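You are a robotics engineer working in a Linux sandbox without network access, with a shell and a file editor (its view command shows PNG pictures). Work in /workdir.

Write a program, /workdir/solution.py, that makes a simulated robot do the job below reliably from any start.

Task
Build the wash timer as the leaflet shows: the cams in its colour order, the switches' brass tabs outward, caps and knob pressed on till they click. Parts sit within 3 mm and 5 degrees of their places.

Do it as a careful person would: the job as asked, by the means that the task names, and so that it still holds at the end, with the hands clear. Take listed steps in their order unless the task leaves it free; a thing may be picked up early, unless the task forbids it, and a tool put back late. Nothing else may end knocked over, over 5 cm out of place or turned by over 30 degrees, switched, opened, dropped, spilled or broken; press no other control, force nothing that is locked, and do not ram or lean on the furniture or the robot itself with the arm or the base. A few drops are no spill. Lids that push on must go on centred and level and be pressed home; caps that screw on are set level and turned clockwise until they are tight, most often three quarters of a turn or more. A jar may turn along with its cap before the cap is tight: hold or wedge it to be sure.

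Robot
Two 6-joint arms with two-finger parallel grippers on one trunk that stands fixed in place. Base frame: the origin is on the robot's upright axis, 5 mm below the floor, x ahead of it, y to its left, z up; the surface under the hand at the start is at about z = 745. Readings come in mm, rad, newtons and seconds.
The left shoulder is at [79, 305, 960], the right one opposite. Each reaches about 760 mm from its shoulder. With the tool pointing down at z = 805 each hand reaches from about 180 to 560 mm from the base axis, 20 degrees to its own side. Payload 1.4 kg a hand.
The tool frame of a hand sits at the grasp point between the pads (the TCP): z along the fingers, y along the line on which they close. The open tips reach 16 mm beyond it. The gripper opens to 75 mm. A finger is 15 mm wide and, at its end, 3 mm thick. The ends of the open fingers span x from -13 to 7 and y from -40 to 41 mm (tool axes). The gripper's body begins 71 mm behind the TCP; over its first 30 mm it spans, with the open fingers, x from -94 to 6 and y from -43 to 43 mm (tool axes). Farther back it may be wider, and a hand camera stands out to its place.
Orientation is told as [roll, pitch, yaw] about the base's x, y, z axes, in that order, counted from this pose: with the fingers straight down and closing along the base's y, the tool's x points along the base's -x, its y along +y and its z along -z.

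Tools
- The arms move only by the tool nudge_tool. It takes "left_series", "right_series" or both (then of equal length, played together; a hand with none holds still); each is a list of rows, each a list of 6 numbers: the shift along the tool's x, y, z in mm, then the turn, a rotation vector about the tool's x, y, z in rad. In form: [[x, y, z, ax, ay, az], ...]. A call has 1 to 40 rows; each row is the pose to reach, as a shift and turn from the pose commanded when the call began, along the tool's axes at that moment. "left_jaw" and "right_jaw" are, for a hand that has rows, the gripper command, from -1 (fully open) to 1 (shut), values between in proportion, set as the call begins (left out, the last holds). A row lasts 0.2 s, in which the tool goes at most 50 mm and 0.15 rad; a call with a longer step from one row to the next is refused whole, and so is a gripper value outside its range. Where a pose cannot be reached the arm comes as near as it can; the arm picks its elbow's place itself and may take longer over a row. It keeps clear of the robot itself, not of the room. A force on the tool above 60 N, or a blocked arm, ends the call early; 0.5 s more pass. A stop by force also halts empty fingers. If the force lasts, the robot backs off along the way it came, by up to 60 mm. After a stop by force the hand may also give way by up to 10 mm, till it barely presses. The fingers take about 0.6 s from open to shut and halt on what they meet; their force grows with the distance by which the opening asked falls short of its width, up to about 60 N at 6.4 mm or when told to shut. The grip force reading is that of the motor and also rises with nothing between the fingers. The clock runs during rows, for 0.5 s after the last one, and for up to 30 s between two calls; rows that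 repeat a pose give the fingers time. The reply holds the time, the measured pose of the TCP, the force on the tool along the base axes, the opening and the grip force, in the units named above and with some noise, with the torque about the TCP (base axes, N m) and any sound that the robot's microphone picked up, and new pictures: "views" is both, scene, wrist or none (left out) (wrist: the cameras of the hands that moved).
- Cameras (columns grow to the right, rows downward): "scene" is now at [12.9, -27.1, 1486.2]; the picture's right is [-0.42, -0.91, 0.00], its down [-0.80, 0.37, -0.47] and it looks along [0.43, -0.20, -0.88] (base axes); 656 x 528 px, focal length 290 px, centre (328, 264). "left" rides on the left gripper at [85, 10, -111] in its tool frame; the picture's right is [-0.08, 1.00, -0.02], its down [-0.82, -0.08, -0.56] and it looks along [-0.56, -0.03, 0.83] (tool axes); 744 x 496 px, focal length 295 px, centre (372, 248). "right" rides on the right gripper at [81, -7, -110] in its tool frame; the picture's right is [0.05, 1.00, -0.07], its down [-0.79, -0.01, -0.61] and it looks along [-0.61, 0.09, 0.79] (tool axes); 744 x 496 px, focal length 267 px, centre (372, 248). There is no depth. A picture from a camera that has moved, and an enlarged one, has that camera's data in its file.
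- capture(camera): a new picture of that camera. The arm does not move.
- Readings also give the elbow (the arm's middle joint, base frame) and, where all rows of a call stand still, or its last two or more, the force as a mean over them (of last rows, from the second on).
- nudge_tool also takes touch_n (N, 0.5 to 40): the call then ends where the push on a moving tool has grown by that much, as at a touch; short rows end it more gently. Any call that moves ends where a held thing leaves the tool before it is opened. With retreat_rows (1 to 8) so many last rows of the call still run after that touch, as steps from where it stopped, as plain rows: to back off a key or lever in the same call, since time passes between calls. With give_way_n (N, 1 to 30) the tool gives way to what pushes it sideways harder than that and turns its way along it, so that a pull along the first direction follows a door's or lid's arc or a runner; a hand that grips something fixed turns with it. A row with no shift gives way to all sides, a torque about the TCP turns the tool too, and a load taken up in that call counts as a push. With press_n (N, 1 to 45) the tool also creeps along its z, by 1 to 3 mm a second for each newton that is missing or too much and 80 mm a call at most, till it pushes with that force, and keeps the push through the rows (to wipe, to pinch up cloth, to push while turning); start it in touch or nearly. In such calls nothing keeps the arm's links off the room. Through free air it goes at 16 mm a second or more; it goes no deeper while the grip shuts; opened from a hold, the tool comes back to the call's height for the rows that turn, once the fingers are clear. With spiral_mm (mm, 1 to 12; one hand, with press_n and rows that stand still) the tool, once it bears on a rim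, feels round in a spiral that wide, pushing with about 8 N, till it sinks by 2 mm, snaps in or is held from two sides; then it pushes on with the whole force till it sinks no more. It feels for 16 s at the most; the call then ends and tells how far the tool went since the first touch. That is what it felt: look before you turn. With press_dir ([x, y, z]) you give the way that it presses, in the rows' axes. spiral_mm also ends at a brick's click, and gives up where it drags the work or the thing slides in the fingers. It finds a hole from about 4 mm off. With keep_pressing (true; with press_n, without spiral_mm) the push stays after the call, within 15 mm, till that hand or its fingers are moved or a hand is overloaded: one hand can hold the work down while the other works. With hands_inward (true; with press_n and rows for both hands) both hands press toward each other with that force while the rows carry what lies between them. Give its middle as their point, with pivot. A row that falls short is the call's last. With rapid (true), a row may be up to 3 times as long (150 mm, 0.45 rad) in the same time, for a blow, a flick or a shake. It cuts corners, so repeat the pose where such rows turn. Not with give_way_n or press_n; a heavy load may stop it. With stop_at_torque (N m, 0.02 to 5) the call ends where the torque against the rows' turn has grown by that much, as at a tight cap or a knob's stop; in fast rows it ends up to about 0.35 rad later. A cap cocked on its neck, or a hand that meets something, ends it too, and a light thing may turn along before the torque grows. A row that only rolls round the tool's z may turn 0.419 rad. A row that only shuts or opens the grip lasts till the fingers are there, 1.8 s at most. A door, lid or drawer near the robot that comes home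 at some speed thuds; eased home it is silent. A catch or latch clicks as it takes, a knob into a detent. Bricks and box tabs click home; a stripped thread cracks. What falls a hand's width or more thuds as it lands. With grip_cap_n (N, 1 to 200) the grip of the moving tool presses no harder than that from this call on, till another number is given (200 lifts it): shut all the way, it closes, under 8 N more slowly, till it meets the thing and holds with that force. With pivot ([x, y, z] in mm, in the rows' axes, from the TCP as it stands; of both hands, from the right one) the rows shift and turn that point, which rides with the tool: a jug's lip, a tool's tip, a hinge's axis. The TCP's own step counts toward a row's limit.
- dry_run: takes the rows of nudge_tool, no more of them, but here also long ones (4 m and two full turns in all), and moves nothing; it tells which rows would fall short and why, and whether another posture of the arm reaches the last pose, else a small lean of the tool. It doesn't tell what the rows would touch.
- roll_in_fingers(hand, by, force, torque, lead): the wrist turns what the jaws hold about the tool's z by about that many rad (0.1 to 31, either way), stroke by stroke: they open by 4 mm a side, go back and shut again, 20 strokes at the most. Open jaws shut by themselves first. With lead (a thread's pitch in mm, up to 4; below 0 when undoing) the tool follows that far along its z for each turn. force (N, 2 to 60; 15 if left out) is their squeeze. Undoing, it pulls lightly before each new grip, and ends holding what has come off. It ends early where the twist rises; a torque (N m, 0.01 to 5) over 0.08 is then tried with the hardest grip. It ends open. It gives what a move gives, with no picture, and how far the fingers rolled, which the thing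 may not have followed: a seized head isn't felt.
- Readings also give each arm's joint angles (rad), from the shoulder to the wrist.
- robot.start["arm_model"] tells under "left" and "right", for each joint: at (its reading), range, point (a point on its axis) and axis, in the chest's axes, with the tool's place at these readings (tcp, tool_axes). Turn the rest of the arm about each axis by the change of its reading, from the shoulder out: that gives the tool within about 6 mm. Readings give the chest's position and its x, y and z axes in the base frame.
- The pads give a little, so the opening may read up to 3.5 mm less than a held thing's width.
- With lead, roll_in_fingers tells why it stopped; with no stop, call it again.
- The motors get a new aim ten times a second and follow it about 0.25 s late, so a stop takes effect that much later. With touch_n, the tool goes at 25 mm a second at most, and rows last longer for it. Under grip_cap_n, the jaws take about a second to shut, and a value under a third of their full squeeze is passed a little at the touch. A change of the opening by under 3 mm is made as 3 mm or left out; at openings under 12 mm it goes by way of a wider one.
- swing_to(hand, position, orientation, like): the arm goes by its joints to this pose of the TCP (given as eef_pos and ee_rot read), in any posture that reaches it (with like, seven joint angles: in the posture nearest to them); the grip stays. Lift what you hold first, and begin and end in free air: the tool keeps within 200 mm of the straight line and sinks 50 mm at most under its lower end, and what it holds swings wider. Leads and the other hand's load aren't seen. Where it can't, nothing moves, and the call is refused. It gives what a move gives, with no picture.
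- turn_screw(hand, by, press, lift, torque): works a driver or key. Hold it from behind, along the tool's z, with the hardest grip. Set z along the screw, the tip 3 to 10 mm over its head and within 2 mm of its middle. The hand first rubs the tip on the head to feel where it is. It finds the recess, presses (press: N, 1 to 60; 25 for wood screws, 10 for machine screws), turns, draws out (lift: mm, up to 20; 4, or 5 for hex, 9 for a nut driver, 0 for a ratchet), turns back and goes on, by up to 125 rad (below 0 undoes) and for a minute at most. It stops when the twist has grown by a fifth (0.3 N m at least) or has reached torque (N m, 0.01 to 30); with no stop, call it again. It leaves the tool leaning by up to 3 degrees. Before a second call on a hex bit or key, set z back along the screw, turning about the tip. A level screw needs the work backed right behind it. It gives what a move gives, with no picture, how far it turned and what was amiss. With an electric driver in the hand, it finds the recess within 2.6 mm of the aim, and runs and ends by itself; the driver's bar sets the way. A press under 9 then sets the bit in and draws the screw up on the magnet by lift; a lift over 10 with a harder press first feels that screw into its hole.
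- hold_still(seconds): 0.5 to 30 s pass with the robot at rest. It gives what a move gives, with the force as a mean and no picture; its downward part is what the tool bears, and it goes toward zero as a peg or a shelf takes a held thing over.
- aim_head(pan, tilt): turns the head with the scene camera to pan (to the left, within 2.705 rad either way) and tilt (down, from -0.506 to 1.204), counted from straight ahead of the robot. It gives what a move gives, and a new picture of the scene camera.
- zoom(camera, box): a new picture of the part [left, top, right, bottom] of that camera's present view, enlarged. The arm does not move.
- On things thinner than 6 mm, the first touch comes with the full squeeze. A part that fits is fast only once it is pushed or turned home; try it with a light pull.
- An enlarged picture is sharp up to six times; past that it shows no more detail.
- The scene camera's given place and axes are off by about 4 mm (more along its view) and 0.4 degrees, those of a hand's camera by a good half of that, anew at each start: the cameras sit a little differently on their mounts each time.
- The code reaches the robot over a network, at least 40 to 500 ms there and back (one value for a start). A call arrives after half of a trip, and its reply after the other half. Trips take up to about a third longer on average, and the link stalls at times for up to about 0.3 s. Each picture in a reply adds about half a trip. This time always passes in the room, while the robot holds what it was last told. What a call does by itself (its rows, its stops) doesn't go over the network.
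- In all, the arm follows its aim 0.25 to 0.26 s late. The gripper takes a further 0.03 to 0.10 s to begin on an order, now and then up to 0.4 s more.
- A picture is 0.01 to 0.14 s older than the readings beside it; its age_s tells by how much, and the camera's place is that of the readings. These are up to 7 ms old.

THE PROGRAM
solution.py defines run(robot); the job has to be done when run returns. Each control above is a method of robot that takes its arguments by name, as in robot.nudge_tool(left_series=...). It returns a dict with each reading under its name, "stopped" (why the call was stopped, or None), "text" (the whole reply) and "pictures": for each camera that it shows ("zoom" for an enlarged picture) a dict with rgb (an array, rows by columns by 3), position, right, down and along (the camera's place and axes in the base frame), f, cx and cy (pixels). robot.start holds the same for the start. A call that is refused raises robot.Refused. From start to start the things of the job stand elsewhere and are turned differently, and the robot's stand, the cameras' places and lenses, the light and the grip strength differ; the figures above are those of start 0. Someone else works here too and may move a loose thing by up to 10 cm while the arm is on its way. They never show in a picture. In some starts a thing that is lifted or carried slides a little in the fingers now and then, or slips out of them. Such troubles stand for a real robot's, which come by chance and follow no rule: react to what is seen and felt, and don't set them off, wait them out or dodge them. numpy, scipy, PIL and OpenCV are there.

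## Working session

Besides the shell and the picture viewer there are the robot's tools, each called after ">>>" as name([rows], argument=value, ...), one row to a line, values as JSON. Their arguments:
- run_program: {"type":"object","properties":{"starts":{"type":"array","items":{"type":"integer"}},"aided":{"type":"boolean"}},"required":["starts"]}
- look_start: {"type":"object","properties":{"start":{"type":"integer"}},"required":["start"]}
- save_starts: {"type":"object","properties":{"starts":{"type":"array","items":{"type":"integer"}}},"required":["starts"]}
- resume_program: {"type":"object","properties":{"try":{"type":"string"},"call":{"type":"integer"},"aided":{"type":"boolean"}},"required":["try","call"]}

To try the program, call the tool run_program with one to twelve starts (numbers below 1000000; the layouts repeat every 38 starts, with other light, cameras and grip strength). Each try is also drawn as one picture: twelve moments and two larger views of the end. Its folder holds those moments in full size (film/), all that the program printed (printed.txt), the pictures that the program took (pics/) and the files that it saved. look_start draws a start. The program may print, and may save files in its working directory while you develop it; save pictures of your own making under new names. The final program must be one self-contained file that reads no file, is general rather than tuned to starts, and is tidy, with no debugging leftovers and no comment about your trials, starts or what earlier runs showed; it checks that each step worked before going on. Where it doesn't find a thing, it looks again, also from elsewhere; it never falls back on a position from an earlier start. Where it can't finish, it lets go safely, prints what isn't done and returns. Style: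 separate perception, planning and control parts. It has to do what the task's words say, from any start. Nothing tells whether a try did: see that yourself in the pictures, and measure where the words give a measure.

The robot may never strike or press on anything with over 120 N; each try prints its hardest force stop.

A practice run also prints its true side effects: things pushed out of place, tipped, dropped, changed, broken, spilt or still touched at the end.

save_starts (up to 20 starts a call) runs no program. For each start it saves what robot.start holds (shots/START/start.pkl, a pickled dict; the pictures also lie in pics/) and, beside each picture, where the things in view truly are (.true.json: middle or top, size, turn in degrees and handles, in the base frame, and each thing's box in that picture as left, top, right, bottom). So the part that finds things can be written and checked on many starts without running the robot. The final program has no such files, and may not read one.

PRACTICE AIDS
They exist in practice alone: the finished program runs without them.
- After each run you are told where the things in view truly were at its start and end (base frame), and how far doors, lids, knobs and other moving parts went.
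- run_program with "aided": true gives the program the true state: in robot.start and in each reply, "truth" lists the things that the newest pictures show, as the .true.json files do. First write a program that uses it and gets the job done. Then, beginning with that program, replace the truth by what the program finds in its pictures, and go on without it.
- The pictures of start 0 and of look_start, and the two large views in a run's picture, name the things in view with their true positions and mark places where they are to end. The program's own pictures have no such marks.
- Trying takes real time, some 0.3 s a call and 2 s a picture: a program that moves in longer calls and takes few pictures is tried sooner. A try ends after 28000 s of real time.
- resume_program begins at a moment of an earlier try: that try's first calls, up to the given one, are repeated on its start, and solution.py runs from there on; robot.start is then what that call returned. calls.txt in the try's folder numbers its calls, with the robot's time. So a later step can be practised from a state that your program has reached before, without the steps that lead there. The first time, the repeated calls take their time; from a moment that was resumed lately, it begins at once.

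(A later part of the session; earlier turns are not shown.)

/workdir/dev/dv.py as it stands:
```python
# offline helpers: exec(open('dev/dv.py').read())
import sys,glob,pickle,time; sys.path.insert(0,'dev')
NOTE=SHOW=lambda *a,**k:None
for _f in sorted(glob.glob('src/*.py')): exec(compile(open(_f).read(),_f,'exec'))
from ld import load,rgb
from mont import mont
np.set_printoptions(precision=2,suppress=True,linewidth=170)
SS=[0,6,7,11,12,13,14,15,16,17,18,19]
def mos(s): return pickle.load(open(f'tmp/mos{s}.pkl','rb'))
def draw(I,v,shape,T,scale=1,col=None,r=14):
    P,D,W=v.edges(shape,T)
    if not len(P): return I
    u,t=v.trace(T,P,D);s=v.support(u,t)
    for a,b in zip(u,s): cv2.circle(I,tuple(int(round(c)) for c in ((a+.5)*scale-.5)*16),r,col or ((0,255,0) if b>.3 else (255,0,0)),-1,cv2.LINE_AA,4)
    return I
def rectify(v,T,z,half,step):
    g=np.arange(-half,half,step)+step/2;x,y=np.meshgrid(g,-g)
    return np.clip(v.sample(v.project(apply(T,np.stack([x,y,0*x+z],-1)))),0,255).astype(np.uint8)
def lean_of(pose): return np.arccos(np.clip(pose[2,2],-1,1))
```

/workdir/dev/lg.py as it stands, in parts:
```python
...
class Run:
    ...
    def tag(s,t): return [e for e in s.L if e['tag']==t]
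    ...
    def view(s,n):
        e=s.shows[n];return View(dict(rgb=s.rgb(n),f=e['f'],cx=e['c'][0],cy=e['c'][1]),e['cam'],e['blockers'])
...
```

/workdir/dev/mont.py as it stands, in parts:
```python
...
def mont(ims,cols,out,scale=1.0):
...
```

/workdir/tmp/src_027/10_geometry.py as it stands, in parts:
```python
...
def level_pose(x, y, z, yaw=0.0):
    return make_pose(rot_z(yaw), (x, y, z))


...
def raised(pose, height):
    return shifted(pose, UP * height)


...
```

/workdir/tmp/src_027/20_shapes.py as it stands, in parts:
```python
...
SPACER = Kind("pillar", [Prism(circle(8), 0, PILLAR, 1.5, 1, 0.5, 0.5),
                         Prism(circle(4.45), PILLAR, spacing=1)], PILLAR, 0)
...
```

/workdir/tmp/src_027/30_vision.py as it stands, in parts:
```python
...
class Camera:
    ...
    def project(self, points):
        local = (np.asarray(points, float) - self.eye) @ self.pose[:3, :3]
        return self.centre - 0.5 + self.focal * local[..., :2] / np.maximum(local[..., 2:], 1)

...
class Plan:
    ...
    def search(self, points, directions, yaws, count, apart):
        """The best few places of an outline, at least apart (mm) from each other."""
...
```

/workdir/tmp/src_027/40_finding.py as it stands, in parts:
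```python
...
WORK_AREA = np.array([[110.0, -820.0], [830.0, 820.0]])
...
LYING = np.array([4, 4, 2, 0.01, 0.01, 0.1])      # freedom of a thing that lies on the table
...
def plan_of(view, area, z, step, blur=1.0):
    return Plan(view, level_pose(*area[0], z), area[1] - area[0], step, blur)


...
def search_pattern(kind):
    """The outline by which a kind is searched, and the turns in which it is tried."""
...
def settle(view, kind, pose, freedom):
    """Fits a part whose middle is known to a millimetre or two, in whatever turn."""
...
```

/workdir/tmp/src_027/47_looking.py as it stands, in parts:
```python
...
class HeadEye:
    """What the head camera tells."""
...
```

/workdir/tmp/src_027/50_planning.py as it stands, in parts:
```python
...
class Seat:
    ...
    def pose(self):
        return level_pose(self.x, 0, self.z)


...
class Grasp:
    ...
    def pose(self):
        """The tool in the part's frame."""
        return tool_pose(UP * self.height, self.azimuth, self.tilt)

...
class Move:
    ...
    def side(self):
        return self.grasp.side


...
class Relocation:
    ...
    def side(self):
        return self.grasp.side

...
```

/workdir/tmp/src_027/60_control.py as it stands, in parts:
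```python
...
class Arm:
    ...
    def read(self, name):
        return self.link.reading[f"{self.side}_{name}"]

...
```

```bash
cd /workdir && sed -n 380,740p src/50_planning.py
```

```text
        for _ in range(3):
            onward = (2 * there + self.from_hand()).min((2, 3, 4), keepdims=True)
            self.setting_down = there + onward + self.STOPOVER_COST

    def from_hand(self):
        return np.minimum(self.fitting.min(0), self.setting_down.min((0, 1)))

    def first_move(self, aside=False):
        """The first move on the cheapest way; with aside, on one that begins with a stopover."""
        at_best = self.taking.min() + self.fitting.min() + self.STOPOVER_COST
        if aside or (self.taking + self.from_hand()).min() > at_best:
            self.add_stopovers()
        if aside:
            self.fitting[:] = np.inf
        costs = self.taking + self.from_hand()
        choice = (..., *np.unravel_index(costs.argmin(), costs.shape))
        fitting, setting_down = self.fitting[choice], self.setting_down[choice]
        move = Move(costs.min(), self.part, grasp_at(self.kind, costs), AZIMUTHS[fitting.argmin()])
        if setting_down.min() < fitting.min():
            spot, turn = np.unravel_index(setting_down.argmin(), setting_down.shape)
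            move.stopover = self.spots[spot][0] @ level_pose(0, 0, 0, AZIMUTHS[turn])
        return move


@dataclass
class Drag:
    """Press the shut fingers on a flat part and pull it along, to bring it within reach."""

    cost: float
    part: Part
    side: str
    rotation: np.ndarray                          # of the tool
    handle: np.ndarray                            # where the fingers press, in the part's frame
    way: np.ndarray = None

    def tool(self, pose):
        """The tool's pose when the low corner of the fingers is on the part at this pose."""
        corners = at_height(rectangle(FINGER[0, 1], -3, FINGER[0, 2], 3), TIP[2]) @ self.rotation.T
        low = corners[corners[:, 2] < corners[:, 2].min() + 1].mean(0)
        return make_pose(self.rotation, apply(pose, self.handle) - low)

    def hover(self, pose, height):
        """The tool this high above the part, placed so that the fingers do not hide it."""
        back = UP - max(0.0, self.rotation[2, 0]) * self.rotation[:, 0]
        return shifted(self.tool(pose), height * back / back[2])

    def trail(self, pose, way):
        """The part's poses every 5 mm of the way: it trails behind the fingers."""
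        gyration = 0.9 * length(footprint(self.part.kind, np.eye(4))).mean()
        poses, step = [pose], 5 * unit(way)
        for _ in range(round(length(way) / 5)):
            lever = (poses[-1][:3, :3] @ self.handle) * [1, 1, 0]
            turn = np.cross(lever, step) / (gyration**2 + lever @ lever)
            poses.append(shifted(turned(poses[-1], turn, apply(poses[-1], self.handle)), step))
        return poses


def drag_holds(models, part, obstacles, setbacks):
    """For each arm and each hole of a flat part, or its near rim, the best way to press on it."""
    for side, model in models.items():
        outward = unit((part.place - SHOULDERS[side]) * [1, 1, 0])
        near_rim = -(grip_of(part.kind, 0)[1] / 2 - 11) * (outward @ part.pose[:3, :3])[:2]
        handles = {BRIDGE: [(-POST_X, 0), (0, 0), (POST_X, 0)], SWITCH: [(0, -PIN_Y), (0, PIN_Y)]}
        for handle in handles.get(part.kind, [(0, 0), near_rim]):
            drags = []
            for swing, tilt, roll in product((-20, 0, 20), (-38, -25, -12, 10, *range(30, 51, 4)),
                                             range(-80, 81, 20)):
                rotation = (rot_z(np.arctan2(outward[1], outward[0]) + swing * DEG)
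                            @ rot_y(np.pi - tilt * DEG) @ rot_z(roll * DEG))
                cost = ((handle is near_rim) + (abs(swing) + abs(roll)) / 80
                        + min(1, abs(tilt - 30) / 20) + setbacks.drag_cost(rotation))
                drag = Drag(cost, part, side, rotation, np.r_[handle, PLATE])
                tool = drag.tool(part.pose)
                drag.cost += 2 * posture_cost(model, raised(tool, 15))
                if drag.cost < np.inf and hand_clearance(obstacles, tool, 0) > 3:
                    drags.append(drag)
            yield from sorted(drags, key=lambda drag: drag.cost)[:1]


def possible_drags(models, world, part):
    """Drags that keep clear of all fixed things, each with the poses that the part goes through."""
    fixed, pegs = world.obstacles(world.loose), Obstacles([*world.pegs(), BASE_PLATE])
    rim = rim_of(part.kind)
    core = rim * (1 - 5 / length(rim))[:, None]     # the ends may brush along a tray's rim

    def gaps(pose):
        return np.r_[fixed.gaps(apply(pose, core)) - 3, pegs.gaps(apply(pose, rim)) * 3 - 24]

    allowed = np.minimum(gaps(part.pose), 0) - 2
    headings = at_height(polar(1, AZIMUTHS), 0)
    for hold in drag_holds(models, part, fixed, world.setbacks) if part.kind.flat else []:
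        outward = (part.place - SHOULDERS[hold.side]) * [1, 1, 0]
        for heading in headings[(headings @ unit(outward) < 0.3) | (length(outward) < 420)]:
            poses = hold.trail(part.pose, 220 * heading)[::2]
            for count, pose in enumerate(poses):
                tool = hold.tool(pose)
                if ((gaps(pose) < allowed).any() or hand_clearance(fixed, tool, 0) < 3
                        or distance_to(world.known_table, tool[:3, 3]) > 0
                        or posture_cost(models[hold.side], tool) == np.inf):
                    break
                if count > 2 and count % 2:
                    yield replace(hold, way=10 * count * heading), poses[:count + 1]


@dataclass
class Preparation:
    """Drags that make a part easy to take, with all poses of part and hand on the way."""

    part: Part
    poses: list
    drags: list = field(default_factory=list)
    hands: list = field(default_factory=list)     # pairs of a tool's pose and an opening
    blockers: list = field(default_factory=list)  # loose parts that have to make room
    cost: float = np.inf

    def then(self, drag, poses):
        return Preparation(self.part, self.poses + poses,
                           [*self.drags, replace(drag, part=self.part)],
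                           self.hands + [(drag.tool(pose), 0) for pose in poses])

    def swept(self):
        return np.vstack([apply(pose, rim_of(self.part.kind)) for pose in self.poses])

    def area(self):
        return outline_of(np.vstack([self.swept(), ring(self.hands[-1][0], 45, 0)]))

    def rate(self, models, world, fixed, everything):
        """Adds the grasp that is to follow, and works out the cost of it all."""
        costs = grasp_costs(models, self.part.kind, self.poses[-1], fixed)
        if costs.min() == np.inf:
            return
        grasp = grasp_at(self.part.kind, costs)
        self.hands = [*self.hands, (raised(self.poses[-1] @ grasp.pose, 3), grasp.opening)]
        others = [other for other in world.loose if other is not self.part]
        gaps = [everything.gaps(apply(pose, rim_of(self.part.kind))) for pose in self.poses]
        touched = np.min(gaps, 0) < np.minimum(gaps[0] - 2, 7)
        touched |= np.min([hand_gaps(everything, *hand) for hand in self.hands], 0) < 3
        self.blockers = [other for other, hit in zip(others, touched) if hit]
        if self.drags or self.blockers:
            self.cost = (sum(1 + drag.cost + length(drag.way) / 150 for drag in self.drags)
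                         + 3 * costs.min() + 2.5 * len(self.blockers))


def best_preparation(models, world, part):
    """The cheapest way to make a part easy to take, with as few drags as will do."""
    fixed, everything = world.obstacles(world.loose), world.obstacles([part])
    best = Preparation(part, [part.pose])
    frontier = [replace(best)]
    best.rate(models, world, fixed, everything)
    for _ in range(3):
        options = [each.then(*drag) for each in frontier
                   for drag in possible_drags(models, world, Part(part.kind, each.poses[-1]))]
        options.sort(key=lambda each: -remoteness(each.poses[-1][:2, 3], each.drags[-1].side))
        nearest_by_turn = {round(yaw_of(each.poses[-1]) / 0.3): each for each in options}
        frontier = [replace(each) for each in nearest_by_turn.values()]
        for option in options:
            option.rate(models, world, fixed, everything)
        best = min([best, *options], key=lambda each: each.cost)
        if best.cost < np.inf:
            break
    return best


@dataclass
class Relocation:
    """Hold the gearbox by its shaft or a tray by its rim, and take it to another place."""

    cost: float
    grasp: Grasp
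    handle: np.ndarray                            # where it is held, as a pose in its frame
    start: np.ndarray
    goal: np.ndarray

    @property
    def side(self):
        return self.grasp.side

    def tool(self, pose):
        return pose @ self.handle @ self.grasp.pose


def gearbox_goals(world):
    """Poses to which the gearbox has a clear way, each with a cost for how far off it is."""
    others = replace(world, gearbox=raised(world.gearbox, -500)).obstacles()

    def gaps(pose):
        return others.gaps(apply(pose, rim_of(GEARBOX)))

    allowed = np.minimum(gaps(world.gearbox) - 1, 15)
    shifts = [(0, 0), *(polar(distance, heading * DEG) for distance in (30, 60, 90, 125, 160)
                        for heading in range(120, 241, 20))]
    for shift, turn in product(shifts, (0, -0.4, 0.4, -0.8, 0.8)):
        goal = shifted(world.gearbox @ level_pose(0, 0, 0, turn), [*shift, 0])
        on_table = distance_to(world.known_table, apply(goal, rim_of(GEARBOX))).max() < 10
        way = between(world.gearbox, goal, 8)
        if on_table and all((gaps(pose) >= allowed).all() for pose in way):
            yield length(shift) / 150 + abs(turn) + (20 - gaps(goal).min()) / 10, goal


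def gearbox_relocation(models, world, seats):
    """Where to take the gearbox so that the seats are easy to fill; None if that gains little."""
    firsts = {(seat.x, seat.kind is BRIDGE): k for k, seat in reversed(list(enumerate(seats)))}
    stack = max([76, *(seat.z + seat.kind.height for seat in world.fitted if seat.x == 0)])
    handle = level_pose(0, 0, stack + 3)
    on_corner = np.abs(np.abs(wrap(AZIMUTHS, np.pi)) - 30 * DEG) < 25 * DEG       # of the flat

    def effort(pose, cost=0.0, limit=np.inf):
        for k in firsts.values():
            if cost < limit:
                then = replace(world, gearbox=pose, fitted=world.fitted + seats[:k], loose=[])
                cost += min(fitting_costs(models, then, seats[k]).min(), 20)
        return cost

    def holding(pose):
        obstacles = replace(world, gearbox=pose).obstacles(seat=Seat(KNOB, 0, 0, 0))
        return grasp_costs(models, GEARBOX, pose @ handle, obstacles) + 2 * on_corner

    best, limit, here = None, effort(world.gearbox) - 4, holding(world.gearbox)
    for cost, goal in sorted(gearbox_goals(world), key=lambda option: option[0]):
        cost = effort(goal, cost, limit)
        if cost < limit:
            costs = here + holding(goal)
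            cost += costs.min() / 2
            if cost < limit:
                best = Relocation(cost, grasp_at(GEARBOX, costs), handle, world.gearbox, goal)
                limit = cost
    return best


def tray_slide(models, world, tray, goal):
    """The best way to slide a tray to a goal."""
    bare, plans = replace(world, trays=[]), []
    for handle in RIM_HANDLES:
        costs = (grasp_costs(models, TRAY, tray @ handle, bare.obstacles())
                 + grasp_costs(models, TRAY, goal @ handle, bare.obstacles(world.parts_in(tray))))
        plans.append(Relocation(costs.min(), grasp_at(TRAY, costs), handle, tray, goal))
    return cheapest(plans)


def slides_nearer(models, world, part):
    """Ways to bring the tray in which a part lies nearer to the arm on its side."""
    inward = min(((SHOULDERS[side] - part.place) * [1, 1, 0] for side in SIDES), key=length)
    for tray, veer in product(world.trays, (0, -0.6, 0.6)):
        if part in world.parts_in(tray) and length(inward) > 450:
            goal = shifted(tray, rot_z(veer) @ unit(inward) * 60)
            rim = apply(goal, rim_of(TRAY))
            others = replace(world, trays=[other for other in world.trays if other is not tray])
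            if (others.obstacles(world.parts_in(tray)).distances(rim).min() > 8
                    and distance_to(world.known_table, rim).max() < 40):
                plan = tray_slide(models, world, tray, goal)
                yield replace(plan, cost=plan.cost + abs(veer))


def slides_home(models, world, homes):
    """Ways to put back those trays that have strayed from where they were."""
    for tray, home in product(world.trays, homes):
        off = difference(tray, home)
        if length(off[:2]) < 250 and (length(off[:2]) > 33 or abs(off[5]) > 18 * DEG):
            yield tray_slide(models, world, tray, home)


def cheapest(options):
    return min(options, key=lambda option: option.cost)


def next_action(models, world, seats, may_relocate):
    """What comes next on the way to filling the first of these seats."""
    seat = seats[0]
    parts = [part for part in world.loose if part.kind is seat.kind]
    routes = [Routes(models, world, part, seat)
              for part in [part for part in parts if part.sure] or parts]
    if not routes:
        raise Trouble(f"the {seat.kind.name} is not in sight")
    fitting, taking = np.min([(each.fitting.min(), each.taking.min()) for each in routes], 0)
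    if may_relocate and (fitting > 5 or not world.fitted):
        if relocation := gearbox_relocation(models, world, seats):
            return relocation
    if taking > 2.2:
        plan = cheapest(best_preparation(models, world, each.part) for each in routes)
        worthwhile = plan.cost < 3 * taking - 1
        if worthwhile and not plan.blockers:
            return plan.drags[0]
        for blocker in plan.blockers if worthwhile else []:
            cleared = replace(world, reserved=[*world.reserved, plan.area()])
            its_seat = next(each for each in seats if each.kind is blocker.kind)
            move = Routes(models, cleared, blocker, its_seat).first_move(aside=True)
            if move.cost < np.inf:
                return move
    action = cheapest(each.first_move() for each in routes)
    if action.cost == np.inf and may_relocate:
        action = cheapest([action, *slides_nearer(models, world, action.part)])
    if action.cost == np.inf:
        raise Trouble(f"the {seat.kind.name} is out of reach")
    return action


def widest_opening(obstacles, tool, width):
    """How far to open the fingers round a part without meeting its neighbours."""
    return max((min(width + more, FULL_OPENING) for more in (16, 12, 8)),
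               key=lambda opening: min(3, hand_clearance(obstacles, raised(tool, 3), opening)))


def pressing_pose(model, top, offset):
    """The most upright pose in which the shut fingers bear on a point, or this far beside it."""
    options = []
    for tilt, azimuth in product((2, 7, 12, 18, 25, 32, -6, -14), AZIMUTHS):
        rotation = rot_z(azimuth) @ rot_y(np.pi - tilt * DEG)
        bearing = TIP + [np.clip(1.3 * (tilt - 2), -6.5, 6.5) + offset, 0, 0]
        tool = make_pose(rotation, top - rotation @ bearing)
        cost = abs(tilt - 2) / 8 + abs(model.joints(tool)[5]) / 4
        options.append((cost + posture_cost(model, raised(tool, 20)), tool))
    cost, tool = min(options, key=lambda option: option[0])
    if cost == np.inf:
        raise Trouble("the fingers cannot get on top of the part")
    return tool


def lookouts(model, world):
    """Poses from which a hand's camera sees the table under it, first along the base plate."""
    sign, obstacles = -model.ideal.sign, world.obstacles()
    tools = [tool_pose([x, sign * y, world.table + TRAVEL_HEIGHT + 10], sign * azimuth * DEG, 0)
             for x, y, azimuth in ((140, 530, 150), (260, 350, 90), (260, 130, -90),
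                                   (370, 560, 40), (470, 330, 0), (440, 100, -25))]
    return [tool for tool in tools
            if posture_cost(model, tool) < np.inf and hand_clearance(obstacles, tool, 0) > 12]


def postures_facing(model, world, heights, downs):
    """Joint angles at which a hand at one of these heights has the gearbox in its camera's view."""
    middle, obstacles = apply(world.gearbox, [0, 0, 60]), world.obstacles()
    for azimuth, tilt, height, across, down in product(
            AZIMUTHS, (-0.2, 0.15, 0.5), heights, (-0.45, 0, 0.45), downs):
        tool = tool_pose([0, 0, world.table + height], azimuth, tilt)
        camera = tool @ model.mount
        ray = camera[:3, :3] @ [across, down, 1]
        tool = shifted(tool, middle - camera[:3, 3] - ray * (middle[2] - camera[2, 3]) / ray[2])
        if (model.margin(tool) > 8 * DEG and model.joints(tool)[2] > 48 * DEG
                and hand_clearance(obstacles, tool, FULL_OPENING) > 19):
            yield model.joints(tool)


def viewing_postures(model, world, count):
    """Postures from which a hand sees the gearbox, from near if it can, and all unlike."""
    postures = list(postures_facing(model, world, (175, 215), (-0.5, -0.2)))
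    if len(postures) < 2 * count:
        postures += postures_facing(model, world, (195, 250), (-0.62, -0.35))
    if len(postures) < count:
        return postures
    spread = np.array(postures) * [2, 1, 1, 1, 1.5, 0.6]
    chosen = [length(spread - spread.mean(0)).argmin()]
    while len(chosen) < count:
        chosen.append(length(spread[:, None] - spread[chosen]).min(1).argmax())
    return [postures[k] for k in chosen[:1] + sorted(chosen[1:], key=lambda k: spread[k, 5])]
```

```bash
cd /workdir && cat dev/lg.py && cat dev/n.sh && ls runs | tail -14 && head -c 2500 runs/027_start79/notes.txt
```

```text
exec(open('dev/dv.py').read())
import os
from PIL import Image
def NOTE(*a,**k): pass
def SHOW(*a,**k): pass
ALL=[*CAMS.values(),RATCHET,DIAL,SWITCH,BRIDGE,SPACER,CAP,KNOB];K={k.name:k for k in ALL}
STEPS=assembly_steps('red white blue yellow green orange'.split())
class Run:
    def __init__(s,name):
        s.dir=sorted(glob.glob('runs/'+name.replace(':','_start').rjust(3,'0')))[-1];s.L=pickle.load(open(s.dir+'/log.pkl','rb'))
        s.files=sorted((f for f in glob.glob(s.dir+'/pics/*.png') if not os.path.basename(f).startswith('000_')),key=lambda f:int(os.path.basename(f).split('_')[0]))
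        s.shows={e['pic']:e for e in s.L if e['tag']=='show'}
    def tag(s,t): return [e for e in s.L if e['tag']==t]
    def rgb(s,n): return np.array(Image.open(s.files[n-1]).convert('RGB'))
    def view(s,n):
        e=s.shows[n];return View(dict(rgb=s.rgb(n),f=e['f'],cx=e['c'][0],cy=e['c'][1]),e['cam'],e['blockers'])
    def shape(s,n):
        e=s.shows[n];return K[e['kind']].shape if 'kind' in e else assembly_shape(STEPS[:e.get('seats',0)])
    def over(s,n,pose=None):
        e=s.shows[n];I=draw(s.rgb(n),s.view(n),s.shape(n),e['pose'] if pose is None else pose)
        return cv2.putText(I,'%d %s %.2f'%(n,e['what'],e['score']),(5,20),0,.7,(255,0,255),2)
def model_of(r,side):
    e=[e for e in r.tag('sightings') if e['side']==side][-1]
    return ArmModel(Kinematics(side),e['mount']).fitted_to(e['sightings'])[0]
#!/bin/bash
# n.sh run:start pattern [from to]
awk -v a=${3:-0} -v b=${4:-99999} '$1>=a && $1<=b' runs/${1/:/_start}/notes.txt | grep -E "$2" | cut -c1-140
026_start61
026_start65
027_start39
027_start76
027_start78
027_start79
027_start81
027_start84
027_start88
027_start91
027_start93
027_start94
027_start95
027_start97
17 leaflet score=0.81 colours=['red', 'white', 'blue', 'yellow', 'green', 'orange']
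17 survey g=0.93 n=19 of=20 trays=[548.4 -402.7 14.0 448.2 145.3 8.98] low=[(0.7, 'ratchet wheel')]
33 survey g=0.94 n=19 of=20 trays=[548.4 -402.7 14.0 448.2 145.3 8.98] low=[(0.7, 'ratchet wheel')]
47 survey g=0.92 n=19 of=20 trays=[548.4 -402.7 14.0 448.2 145.3 8.98] low=[(0.7, 'ratchet wheel')]
50   (own pic 43 score 0.90)
52   (own pic 44 score 0.94)
54   (own pic 45 score 0.83)
56   (own pic 46 score 0.85)
58   (own pic 47 score 0.86)
60   (own pic 48 score 0.82)
62   (own pic 49 score 0.84)
64   (own pic 50 score 0.86)
66   (own pic 51 score 0.92)
68   (own pic 52 score 0.86)
68 calibrated worst=[2.51 0.97 1.24 1.18 0.89 2.02 1.55 2.82 0.70 0.72] zeros=[0.36 0.15 0.01 -2.09 0.76 -1.40] mount=[1.70 1.08 -1.52]
72 unmoved score=0.94 d=[-0.02 1.88 -0.09 -0.00 -0.00 0.00]
74   (own pic 55 score 0.89)
76   (own pic 56 score 0.87)
78   (own pic 57 score 0.94)
80   (own pic 58 score 0.82)
82   (own pic 59 score 0.92)
84   (own pic 60 score 0.86)
86   (own pic 61 score 0.85)
88   (own pic 62 score 0.90)
90   (own pic 63 score 0.89)
92   (own pic 64 score 0.91)
92 calibrated worst=[1.17 2.18 0.99 0.72 1.48 1.19 1.00 2.42 2.46 0.88] zeros=[-0.09 -0.05 -0.11 -0.46 0.29 4.14] mount=[-0.75 -2.25 -4.38]
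95 unmoved score=0.94 d=[-0.02 1.90 -0.10 -0.00 -0.00 0.00]
97   (search pic 67 score 0.00)
97 search at=[143.0 -528.2] missing=['pillar'] low=[(0.7, 'ratchet wheel', [469.0, 51.0, 741.0]), (0.79, 'switch', [376.0, -540.0, 737.0])]
99   (search pic 68 score 0.00)
99 search at=[260.0 -346.5] missing=['pillar'] low=[(0.7, 'ratchet wheel', [469.0, 51.0, 741.0]), (0.79, 'switch', [376.0, -540.0, 737.0])]
101   (search pic 69 score 0.00)
101 search at=[260.0 -133.5] missing=['pillar'] low=[(0.7, 'ratchet wheel', [469.0, 51.0, 741.0]), (0.79, 'switch', [376.0, -540.0, 737.0])]
103   (search pic 70 score 0.00)
103 search at=[367.3 -557.8] missing=['pillar'] low=[(0.7, 'ratchet wheel', [469.0, 51.0, 741.0]), (0.79, 'switch', [376.0, -540.0, 737.0])]
106   (search pic 71 score 0.00)
106 search at=[143.0 528.2] missing=['pillar'] low=[(0.7, 'ratchet wheel', [469.0, 51.0, 741.0]), (0.79, 'switch', [376.0, -540.0, 737.0])]
108   (search pic 72 score 0.00)
108 search at=[260.0 346.5] missing=['pillar'] low=[(0.7, 'ratchet wheel', [469.0, 51.0, 741.0]), (0.79, 'switch', [376.0, -540.0, 737.0])]
110   (search pic 73 score 0.00)
110 search at=[260.0 133.5] missing=['pillar'] low=[(0.7, 'ratchet wh
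```

```bash
cd /workdir && cat dev/mos.py && cat dev/hd.py && cat dev/dv.py && grep -n "TRAY_PEGS\|^SPACER\|^CAP\|^BRIDGE\|^RIM\|^TRAY" -A2 src/20_shapes.py | head -60
```

```text
import sys; sys.path.insert(0,'dev')
from ld import *
import cv2
from mont import mont
S=[0,6,7,11,12,13,14,15,16,17,18,19]
def mosaic(s,match=True):
    L,P=load(f'runs/008_start{s}');W=rgb(P[0]).astype(np.float32);M=np.zeros((1584,1968,3),np.uint8)
    for k,p in enumerate(P[1:]):
        u,v=p['e']['args']['box'][:2];I=rgb(p).astype(np.float32)
        g=np.median((W[v:v+132,u:u+164]+1)/(cv2.resize(I,(164,132),interpolation=cv2.INTER_AREA)+1),axis=(0,1))
        M[k//3*528:k//3*528+528,k%3*656:k%3*656+656]=np.clip(I*(g if match else 1),0,255)
    q=dict(P[1]);q['rgb']=M;q['truth']=P[0]['e']['reply']['truth'];return q
if __name__=='__main__':
    ims=[]
    for s in S:
        p=mosaic(s);pickle.dump({k:v for k,v in p.items() if k!='e'},open(f'tmp/mos{s}.pkl','wb'))
        ims.append(p['rgb'][150:1400,100:1850])
    mont(ims[1:5],2,'tmp/m.png',.55)
import pickle,glob,sys
for d in sys.argv[1:]:
    L=pickle.load(open(f'runs/{d.replace(":","_start")}/log.pkl','rb'));out=[]
    for i,e in enumerate(L):
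        if e['tag']=='call' and e['reply'].get('heard'):
            nx=next((x for x in L[i+1:] if x['tag'] not in('call','follow','show')),{})
            mv=next((x for x in L[i::-1] if x['tag']=='move'),{})
            out.append('%d %s %s>%s%s'%(e['n'],str(e['reply']['heard'])[:28],mv.get('kind','')[:4],nx.get('tag'),nx.get('f','')))
    print(d,' | '.join(out))
# offline helpers: exec(open('dev/dv.py').read())
import sys,glob,pickle,time; sys.path.insert(0,'dev')
NOTE=SHOW=lambda *a,**k:None
for _f in sorted(glob.glob('src/*.py')): exec(compile(open(_f).read(),_f,'exec'))
from ld import load,rgb
from mont import mont
np.set_printoptions(precision=2,suppress=True,linewidth=170)
SS=[0,6,7,11,12,13,14,15,16,17,18,19]
def mos(s): return pickle.load(open(f'tmp/mos{s}.pkl','rb'))
def draw(I,v,shape,T,scale=1,col=None,r=14):
    P,D,W=v.edges(shape,T)
    if not len(P): return I
    u,t=v.trace(T,P,D);s=v.support(u,t)
    for a,b in zip(u,s): cv2.circle(I,tuple(int(round(c)) for c in ((a+.5)*scale-.5)*16),r,col or ((0,255,0) if b>.3 else (255,0,0)),-1,cv2.LINE_AA,4)
    return I
def rectify(v,T,z,half,step):
    g=np.arange(-half,half,step)+step/2;x,y=np.meshgrid(g,-g)
    return np.clip(v.sample(v.project(apply(T,np.stack([x,y,0*x+z],-1)))),0,255).astype(np.uint8)
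def lean_of(pose): return np.arccos(np.clip(pose[2,2],-1,1))
178:TRAY_FLOOR, TRAY_RIM = 4.0, 15.5
179:RIM = Prism(rectangle(-132, -128, 132, 128), 0, TRAY_RIM, 5)
180:TRAY_PEGS = [circle(4.5, x, 89.5) for x in (-32.5, 22.5)]         # in the tray of the small parts
181-
182-
--
198:TRAY = Kind("tray", [RIM], TRAY_RIM, np.pi)
199-CAMS = {colour: Kind(f"{colour} cam", cam_shape(notches), PLATE, 2 * np.pi)
200-        for colour, notches in NOTCHES.items()}
--
204:BRIDGE = Kind("bridge", bridge_shape(), PLATE, np.pi)
205:SPACER = Kind("pillar", [Prism(circle(8), 0, PILLAR, 1.5, 1, 0.5, 0.5),
206-                         Prism(circle(4.45), PILLAR, spacing=1)], PILLAR, 0)
207:CAP = Kind("cap", [Prism(circle(8), 0, 12, 1, 1, 1, 1)], 14, 0)
208-KNOB = Kind("knob", [Prism(circle(14.6), 0, 11, 1.5, 0, 0.3),
209-                     Prism(circle(14.2), 11, 16.3, 1.5, 0.3),
```

```bash
cd /workdir && sed -n '/^class Plan/,/^def /p' src/30_vision.py
```

```text
class Plan:
    """A view redrawn as if seen squarely onto a plane, to search it for flat outlines."""

    def __init__(self, view, plane, size, step, blur=1.0):
        """The plane is a pose: the plan runs from its origin along its x and y."""
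        self.plane, self.step = plane, step
        grid = np.stack(np.meshgrid(*(np.arange(0, extent, step) for extent in size)), -1)
        pixels = view.project(apply(plane, at_height(grid, 0)))
        self.image = view.sample(pixels)
        self.shown = view.inside(pixels)
        edges = cv2.GaussianBlur(edge_field(self.image) * self.shown[..., None], (0, 0), blur)
        self.padded = [fft.next_fast_len(extent + int(30 / step)) for extent in self.shown.shape]
        self.spectrum = fft.fft2(edges[..., 0] + 1j * edges[..., 1], self.padded)

    def scores(self, points, directions, yaw):
        """How well an outline, turned by yaw, agrees with the plan at each place."""
        rotation = rot_z(yaw)[:2, :2]
        columns, rows = np.rint(points @ rotation.T / self.step).astype(int).T
        stencil = np.zeros(self.padded, np.complex64)
        np.add.at(stencil, (rows % self.padded[0], columns % self.padded[1]),
                  doubled(directions @ rotation.T) @ [1, 1j] / len(points))
        scores = fft.ifft2(self.spectrum * np.conj(fft.fft2(stencil))).real
        return scores[:self.shown.shape[0], :self.shown.shape[1]]

    def search(self, points, directions, yaws, count, apart):
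        """The best few places of an outline, at least apart (mm) from each other."""
        best, best_yaw = np.full(self.shown.shape, -1.0), np.zeros(self.shown.shape)
        for yaw in yaws:
            scores = self.scores(points, directions, yaw)
            best_yaw[scores > best] = yaw
            best = np.maximum(best, scores)
        matches = []
        for _ in range(count):
            _, score, _, (column, row) = cv2.minMaxLoc(best)
            spot = level_pose(column * self.step, row * self.step, 0, best_yaw[row, column])
            matches.append(Match(self.plane @ spot, score))
            cv2.circle(best, (column, row), int(apart / self.step), -1, -1)
        return matches
```

```bash
cd /workdir && cat dev/replay.py | head -60; ls runs/027_start79/pics | head -20
```

```text
# replay.py run:start  -- runs that try's solution.py offline on the logged replies
import sys,glob,pickle,os,json,numpy as np
from PIL import Image
name=sys.argv[1];d='runs/'+name.replace(':','_start');s=name.split(':')[1]
L=[e for e in pickle.load(open(d+'/log.pkl','rb')) if e['tag']=='call']
files=sorted((f for f in glob.glob(d+'/pics/*.png') if not os.path.basename(f).startswith('000_')),key=lambda f:int(os.path.basename(f).split('_')[0]))
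class End(BaseException): pass
class R:
    Refused=KeyError
    def __init__(z): z.start=pickle.load(open(f'shots/{s}/start.pkl','rb'));z.i=0;z.p=0
    def __getattr__(z,n):
        def f(**k):
            z.last=(n,k)
            if z.i>=len(L): raise End()
            e=L[z.i];z.i+=1;assert e['name']==n,(z.i,n,e['name']);r=dict(e['reply'],text='')
            for c in r['pictures']: r['pictures'][c]['rgb']=np.array(Image.open(files[z.p]).convert('RGB'));z.p+=1
            return r
        return f
G={};exec(compile(open(d+'/solution.py').read(),'sol','exec'),G)
r=R()
try: job=G['Job'](r);job.build()
except End: pass
000_left.json
000_left.png
000_right.json
000_right.png
000_scene.json
000_scene.png
007_scene.json
007_scene.png
008_zoom.json
008_zoom.png
009_zoom.json
009_zoom.png
010_zoom.json
010_zoom.png
011_zoom.json
011_zoom.png
012_zoom.json
012_zoom.png
013_zoom.json
013_zoom.png
```

```bash
cd /workdir && cat >> dev/lg.py <<'EOF'
def head_views(r):
    """(call number, function giving the View) of each head mosaic of a run"""
    C=[e for e in r.L if e['tag']=='call'];p=0;out=[];idx=[]
    for e in C:
        idx.append(p);p+=len(e['reply']['pictures'])
    class FL:
        def __init__(z,i): z.i=i
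        def picture(z,cam,box=None):
            e=C[z.i];q=dict(list(e['reply']['pictures'].values())[0]);q['rgb']=np.array(Image.open(r.files[idx[z.i]]).convert('RGB'));z.i+=1;return q
    for i,e in enumerate(C[:-12]):
        if e['name']=='capture' and e['args'].get('camera')=='scene' and all(x['name']=='zoom' and x['args']['camera']=='scene' for x in C[i+1:i+13]):
            out.append((e['n'],lambda i=i:HeadEye(FL(i)).view()))
    return out
EOF
sed -n '/^class Link/,/^class /p' src/60_control.py; cat > tmp/a.py <<'EOF'
exec(open('dev/lg.py').read())
r=Run('027:79');H=head_views(r);print([h[0] for h in H])
v=H[0][1]();w=r.tag('world')[0];tab=w['gearbox'][2,3];print(tab,[ (n,p[:3,3].round()) for n,p in w['loose'] if n=='pillar'])
u=v.project(np.array([[551,-311,tab+30.]]))[0].astype(int);print(u)
I=v.rgb if hasattr(v,'rgb') else None
print(v.__dict__.keys())
EOF
python3 tmp/a.py
```

```text
class Link:
    """The robot, its latest readings and joint commands, and how many parts have clicked on."""

    def __init__(self, robot):
        self.robot, self.reading, self.clicks = robot, robot.start, 0
        self.forget_commands()

    def forget_commands(self):
        """After a stop the robot aims both arms anew; sure holds the arms set right since."""
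        self.commands, self.sure = {}, set()

    def act(self, name, **arguments):
        try:
            self.reading = getattr(self.robot, name)(**arguments)
        except self.robot.Refused as refusal:
            raise Trouble(f"{name} was refused: {refusal}") from refusal
        heard = str(self.reading.get("heard"))
        self.clicks += ("snap" in heard or "click" in heard) - ("pop" in heard)
        return self.reading

    def picture(self, camera, box=None):
        if box is None:
            return self.robot.capture(camera=camera)["pictures"][camera]
        return self.robot.zoom(camera=camera, box=[float(edge) for edge in box])["pictures"]["zoom"]


class Arm:
[5, 21, 35, 223, 240, 254, 727, 744, 758, 793, 810, 824, 855, 872, 886, 927, 944, 958, 993, 1010, 1024, 1059, 1076, 1090, 1121, 1138, 1152, 1183, 1200, 1214]
737.1093497954563 [('pillar', array([ 480., -311.,  741.]))]
[1570  724]
dict_keys(['pose', 'focal', 'centre', 'size', 'image', 'blockers', '_fields'])
```

```bash
cd /workdir && cat > tmp/a.py <<'EOF'
exec(open('dev/lg.py').read())
r=Run('027:79');H=head_views(r)
w=r.tag('world')[0];tab=w['gearbox'][2,3]
ims=[]
for k in (0,1):
  v=H[k][1]()
  u=v.project(np.array([[520,-311,tab+30.]]))[0].astype(int);print(u,v.image.dtype,v.image.max())
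  plan=plan_of(v,WORK_AREA,tab+2+SPACER.height,1.0)
  spots=plan.search(*search_pattern(SPACER),30,12)
  for s in spots:
    m=settle(v,SPACER,raised(s.pose,-SPACER.height),LYING);print(s.pose[:2,3].round(),round(s.score,2),round(m.score,2))
  I=np.clip(v.image,0,255).astype(np.uint8).copy()
  m=settle(v,SPACER,level_pose(551,-311,tab+4),LYING);print('true',m.score,m.pose[:3,3])
  ims.append(cv2.resize(I[u[1]-110:u[1]+110,u[0]-130:u[0]+130],None,fx=3,fy=3))
mont(ims,2,'tmp/m.png',1)
EOF
python3 tmp/a.py
```

```text
[1579  753] float32 254.99998
[ 480. -311.] 0.84 1.0
[ 547. -310.] 0.82 1.0
[423. -97.] 0.57 0.38
[ 598. -349.] 0.57 0.2
[ 540. -358.] 0.57 0.41
[ 560. -398.] 0.56 0.34
[702.  60.] 0.56 0.54
[816. 172.] 0.55 0.42
[ 427. -114.] 0.55 0.57
[415. -65.] 0.54 0.55
[816.  21.] 0.51 0.45
[ 710. -133.] 0.49 0.31
[ 700. -149.] 0.49 0.52
[728. -20.] 0.49 0.52
[790. 108.] 0.48 0.48
[ 593. -267.] 0.46 0.34
[ 440. -284.] 0.46 0.27
[ 603. -431.] 0.45 0.45
[675.   4.] 0.45 0.45
[418. -82.] 0.43 0.51
[ 436. -147.] 0.42 0.53
[651.  81.] 0.42 0.31
[676. 138.] 0.42 0.48
[ 387. -116.] 0.42 0.42
[793. 242.] 0.41 0.57
[ 550. -391.] 0.41 0.31
[ 530. -351.] 0.41 0.33
[438.  47.] 0.4 0.29
[414. 286.] 0.4 0.29
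[ 693. -120.] 0.4 0.39
true 0.5747663551401869 [ 549.54 -311.66  740.88]
[1355  716] float32 254.99998
[ 548. -308.] 0.83 0.98
[ 481. -309.] 0.83 0.94
[ 598. -349.] 0.58 0.2
[ 560. -397.] 0.58 0.4
[424. -96.] 0.57 0.39
[703.  62.] 0.57 0.51
[ 540. -357.] 0.57 0.38
[415. -63.] 0.56 0.45
[ 428. -113.] 0.53 0.64
[819. 177.] 0.53 0.34
[818.  25.] 0.51 0.45
[ 710. -131.] 0.5 0.3
[729. -18.] 0.5 0.49
[ 701. -148.] 0.49 0.55
[419. -80.] 0.49 0.62
[ 593. -267.] 0.48 0.35
[676.   5.] 0.47 0.46
[792. 112.] 0.47 0.51
[ 603. -431.] 0.47 0.47
[ 708. -176.] 0.43 0.31
[687. 143.] 0.43 0.53
[ 694. -119.] 0.43 0.32
[652.  83.] 0.42 0.33
[ 387. -114.] 0.42 0.37
[438.  47.] 0.41 0.31
[ 436. -145.] 0.4 0.41
[711. -70.] 0.4 0.37
[ 463. -365.] 0.4 0.44
[ 439. -283.] 0.39 0.43
[795. 247.] 0.39 0.57
true 0.5981308411214953 [ 550.2  -309.71  740.86]
```

View /workdir/tmp/m.png

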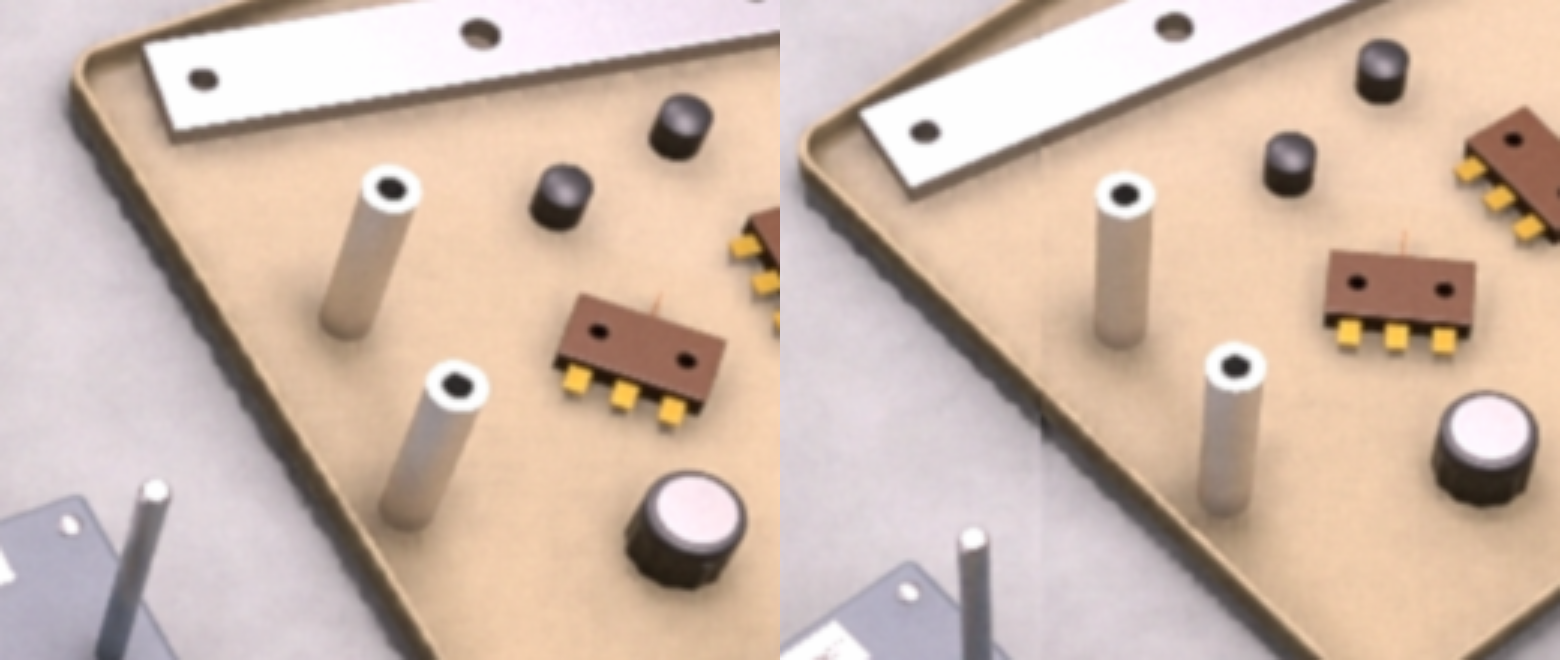

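```bash
cd /workdir && cat > tmp/a.py <<'EOF'
import glob,re,collections,numpy as np
W=collections.defaultdict(list);T=collections.defaultdict(list);LW=collections.defaultdict(list)
for f in sorted(glob.glob('runs/02[4-7]_*/notes.txt')):
    kind=None
    for l in open(f):
        m=re.search(r' move kind=(.*?) side.*?(?:tilt=(\S+))?( stop.*)?$',l)
        if m: kind=m.group(1);kind='cam' if kind.endswith('cam') else kind;tilt=m.group(2)
        m=re.search(r' taken w=(\S+)',l)
        if m: W[kind].append((float(m.group(1)),f[5:16],l.split()[0],tilt))
        m=re.search(r' tapped kind=.* at=\[(.*?)\]',l)
        if m: T[kind].append(float(m.group(1).split()[2]))
        m=re.search(r' lowered at=\[(.*?)\]',l)
        if m: LW[kind].append(float(m.group(1).split()[2]))
for k,v in W.items():
    v.sort();print(k,len(v),np.percentile([x[0] for x in v],[0,5,50,95,99,100]).round(1),v[-3:])
for k,v in T.items(): print(k,np.histogram(v,np.arange(-10,5))[0],(np.array(v)<-10).sum())
print(np.arange(-10,5))
for k,v in LW.items(): print(k,np.sort(v)[-6:])
EOF
python3 tmp/a.py
```

```text
ratchet wheel 71 [47.  47.2 47.6 48.8 48.8 48.8] [(48.8, '026_start59', '132', '0.00'), (48.8, '027_start79', '140', '10.00'), (48.8, '027_start84', '155', '0.00')]
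switch 343 [42.9 43.1 43.2 43.4 43.4 43.4] [(43.4, '027_start88', '531', '10.00'), (43.4, '027_start88', '646', '10.00'), (43.4, '027_start95', '430', '-12.00')]
cam 399 [41.7 41.8 43.3 43.5 43.6 46.3] [(43.6, '027_start78', '575', '10.00'), (43.6, '027_start78', '593', '10.00'), (46.3, '027_start39', '378', '10.00')]
pillar 90 [13.9 13.9 14.8 15.1 15.1 15.2] [(15.1, '025_start25', '609', '10.00'), (15.1, '027_start78', '618', '10.00'), (15.2, '027_start84', '725', '10.00')]
bridge 59 [33.3 33.3 33.6 33.8 33.8 33.9] [(33.8, '027_start94', '728', '10.00'), (33.8, '027_start95', '769', '10.00'), (33.9, '025_start51', '732', '10.00')]
cap 105 [14.3 14.7 14.9 15.1 15.1 15.2] [(15.1, '025_start24', '816', '0.00'), (15.1, '025_start25', '698', '10.00'), (15.2, '027_start84', '929', '10.00')]
dial 55 [53.  53.1 54.9 55.1 55.1 55.1] [(55.1, '027_start93', '862', '10.00'), (55.1, '027_start94', '822', '10.00'), (55.1, '027_start94', '841', '10.00')]
knob 51 [28.1 28.1 28.8 29.  29.  29.1] [(29.0, '025_start23', '1002', '10.00'), (29.0, '027_start76', '943', '0.00'), (29.1, '026_start26', '912', '10.00')]
ratchet wheel [ 1 11 11  7  6  0  0  0  0  0  0  0  0  0] 6
switch [32 32 35 42 46 28  4  1 14 10  3  6  2  0] 31
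cam [12 20 35 71 76 19  4  0  0  1  1  0  0  0] 13
pillar [ 5  8 10 24 24  4  0  0  3  0  0  0  0  0] 4
bridge [ 6 10  7  7  2  0  0  4  0  0  0  0  0  0] 5
cap [11 15  7 20 11  5  3  3  1  0  0  2  5  3] 6
dial [ 3  3  5  8 10  6  1  0  0  0  0  0  0  0] 1
knob [ 2  2  4 12  9  5  2  0  0  0  0  0  0  0] 1
[-10  -9  -8  -7  -6  -5  -4  -3  -2  -1   0   1   2   3   4]
ratchet wheel [4.32 4.38 4.48 4.58 4.92 5.33]
switch [1.92 2.02 2.11 2.12 2.31 2.61]
cam [1.36 1.37 1.39 1.39 1.86 3.04]
pillar [1.   1.1  1.1  1.26 1.32 2.53]
bridge [ 0.6   1.19  1.58  3.24 24.5  24.8 ]
cap [1.37 1.48 1.51 1.56 1.84 2.33]
dial [0.8  1.09 1.49 1.57 2.21 3.8 ]
knob [2.25 2.33 2.45 2.57 3.96 4.21]
```

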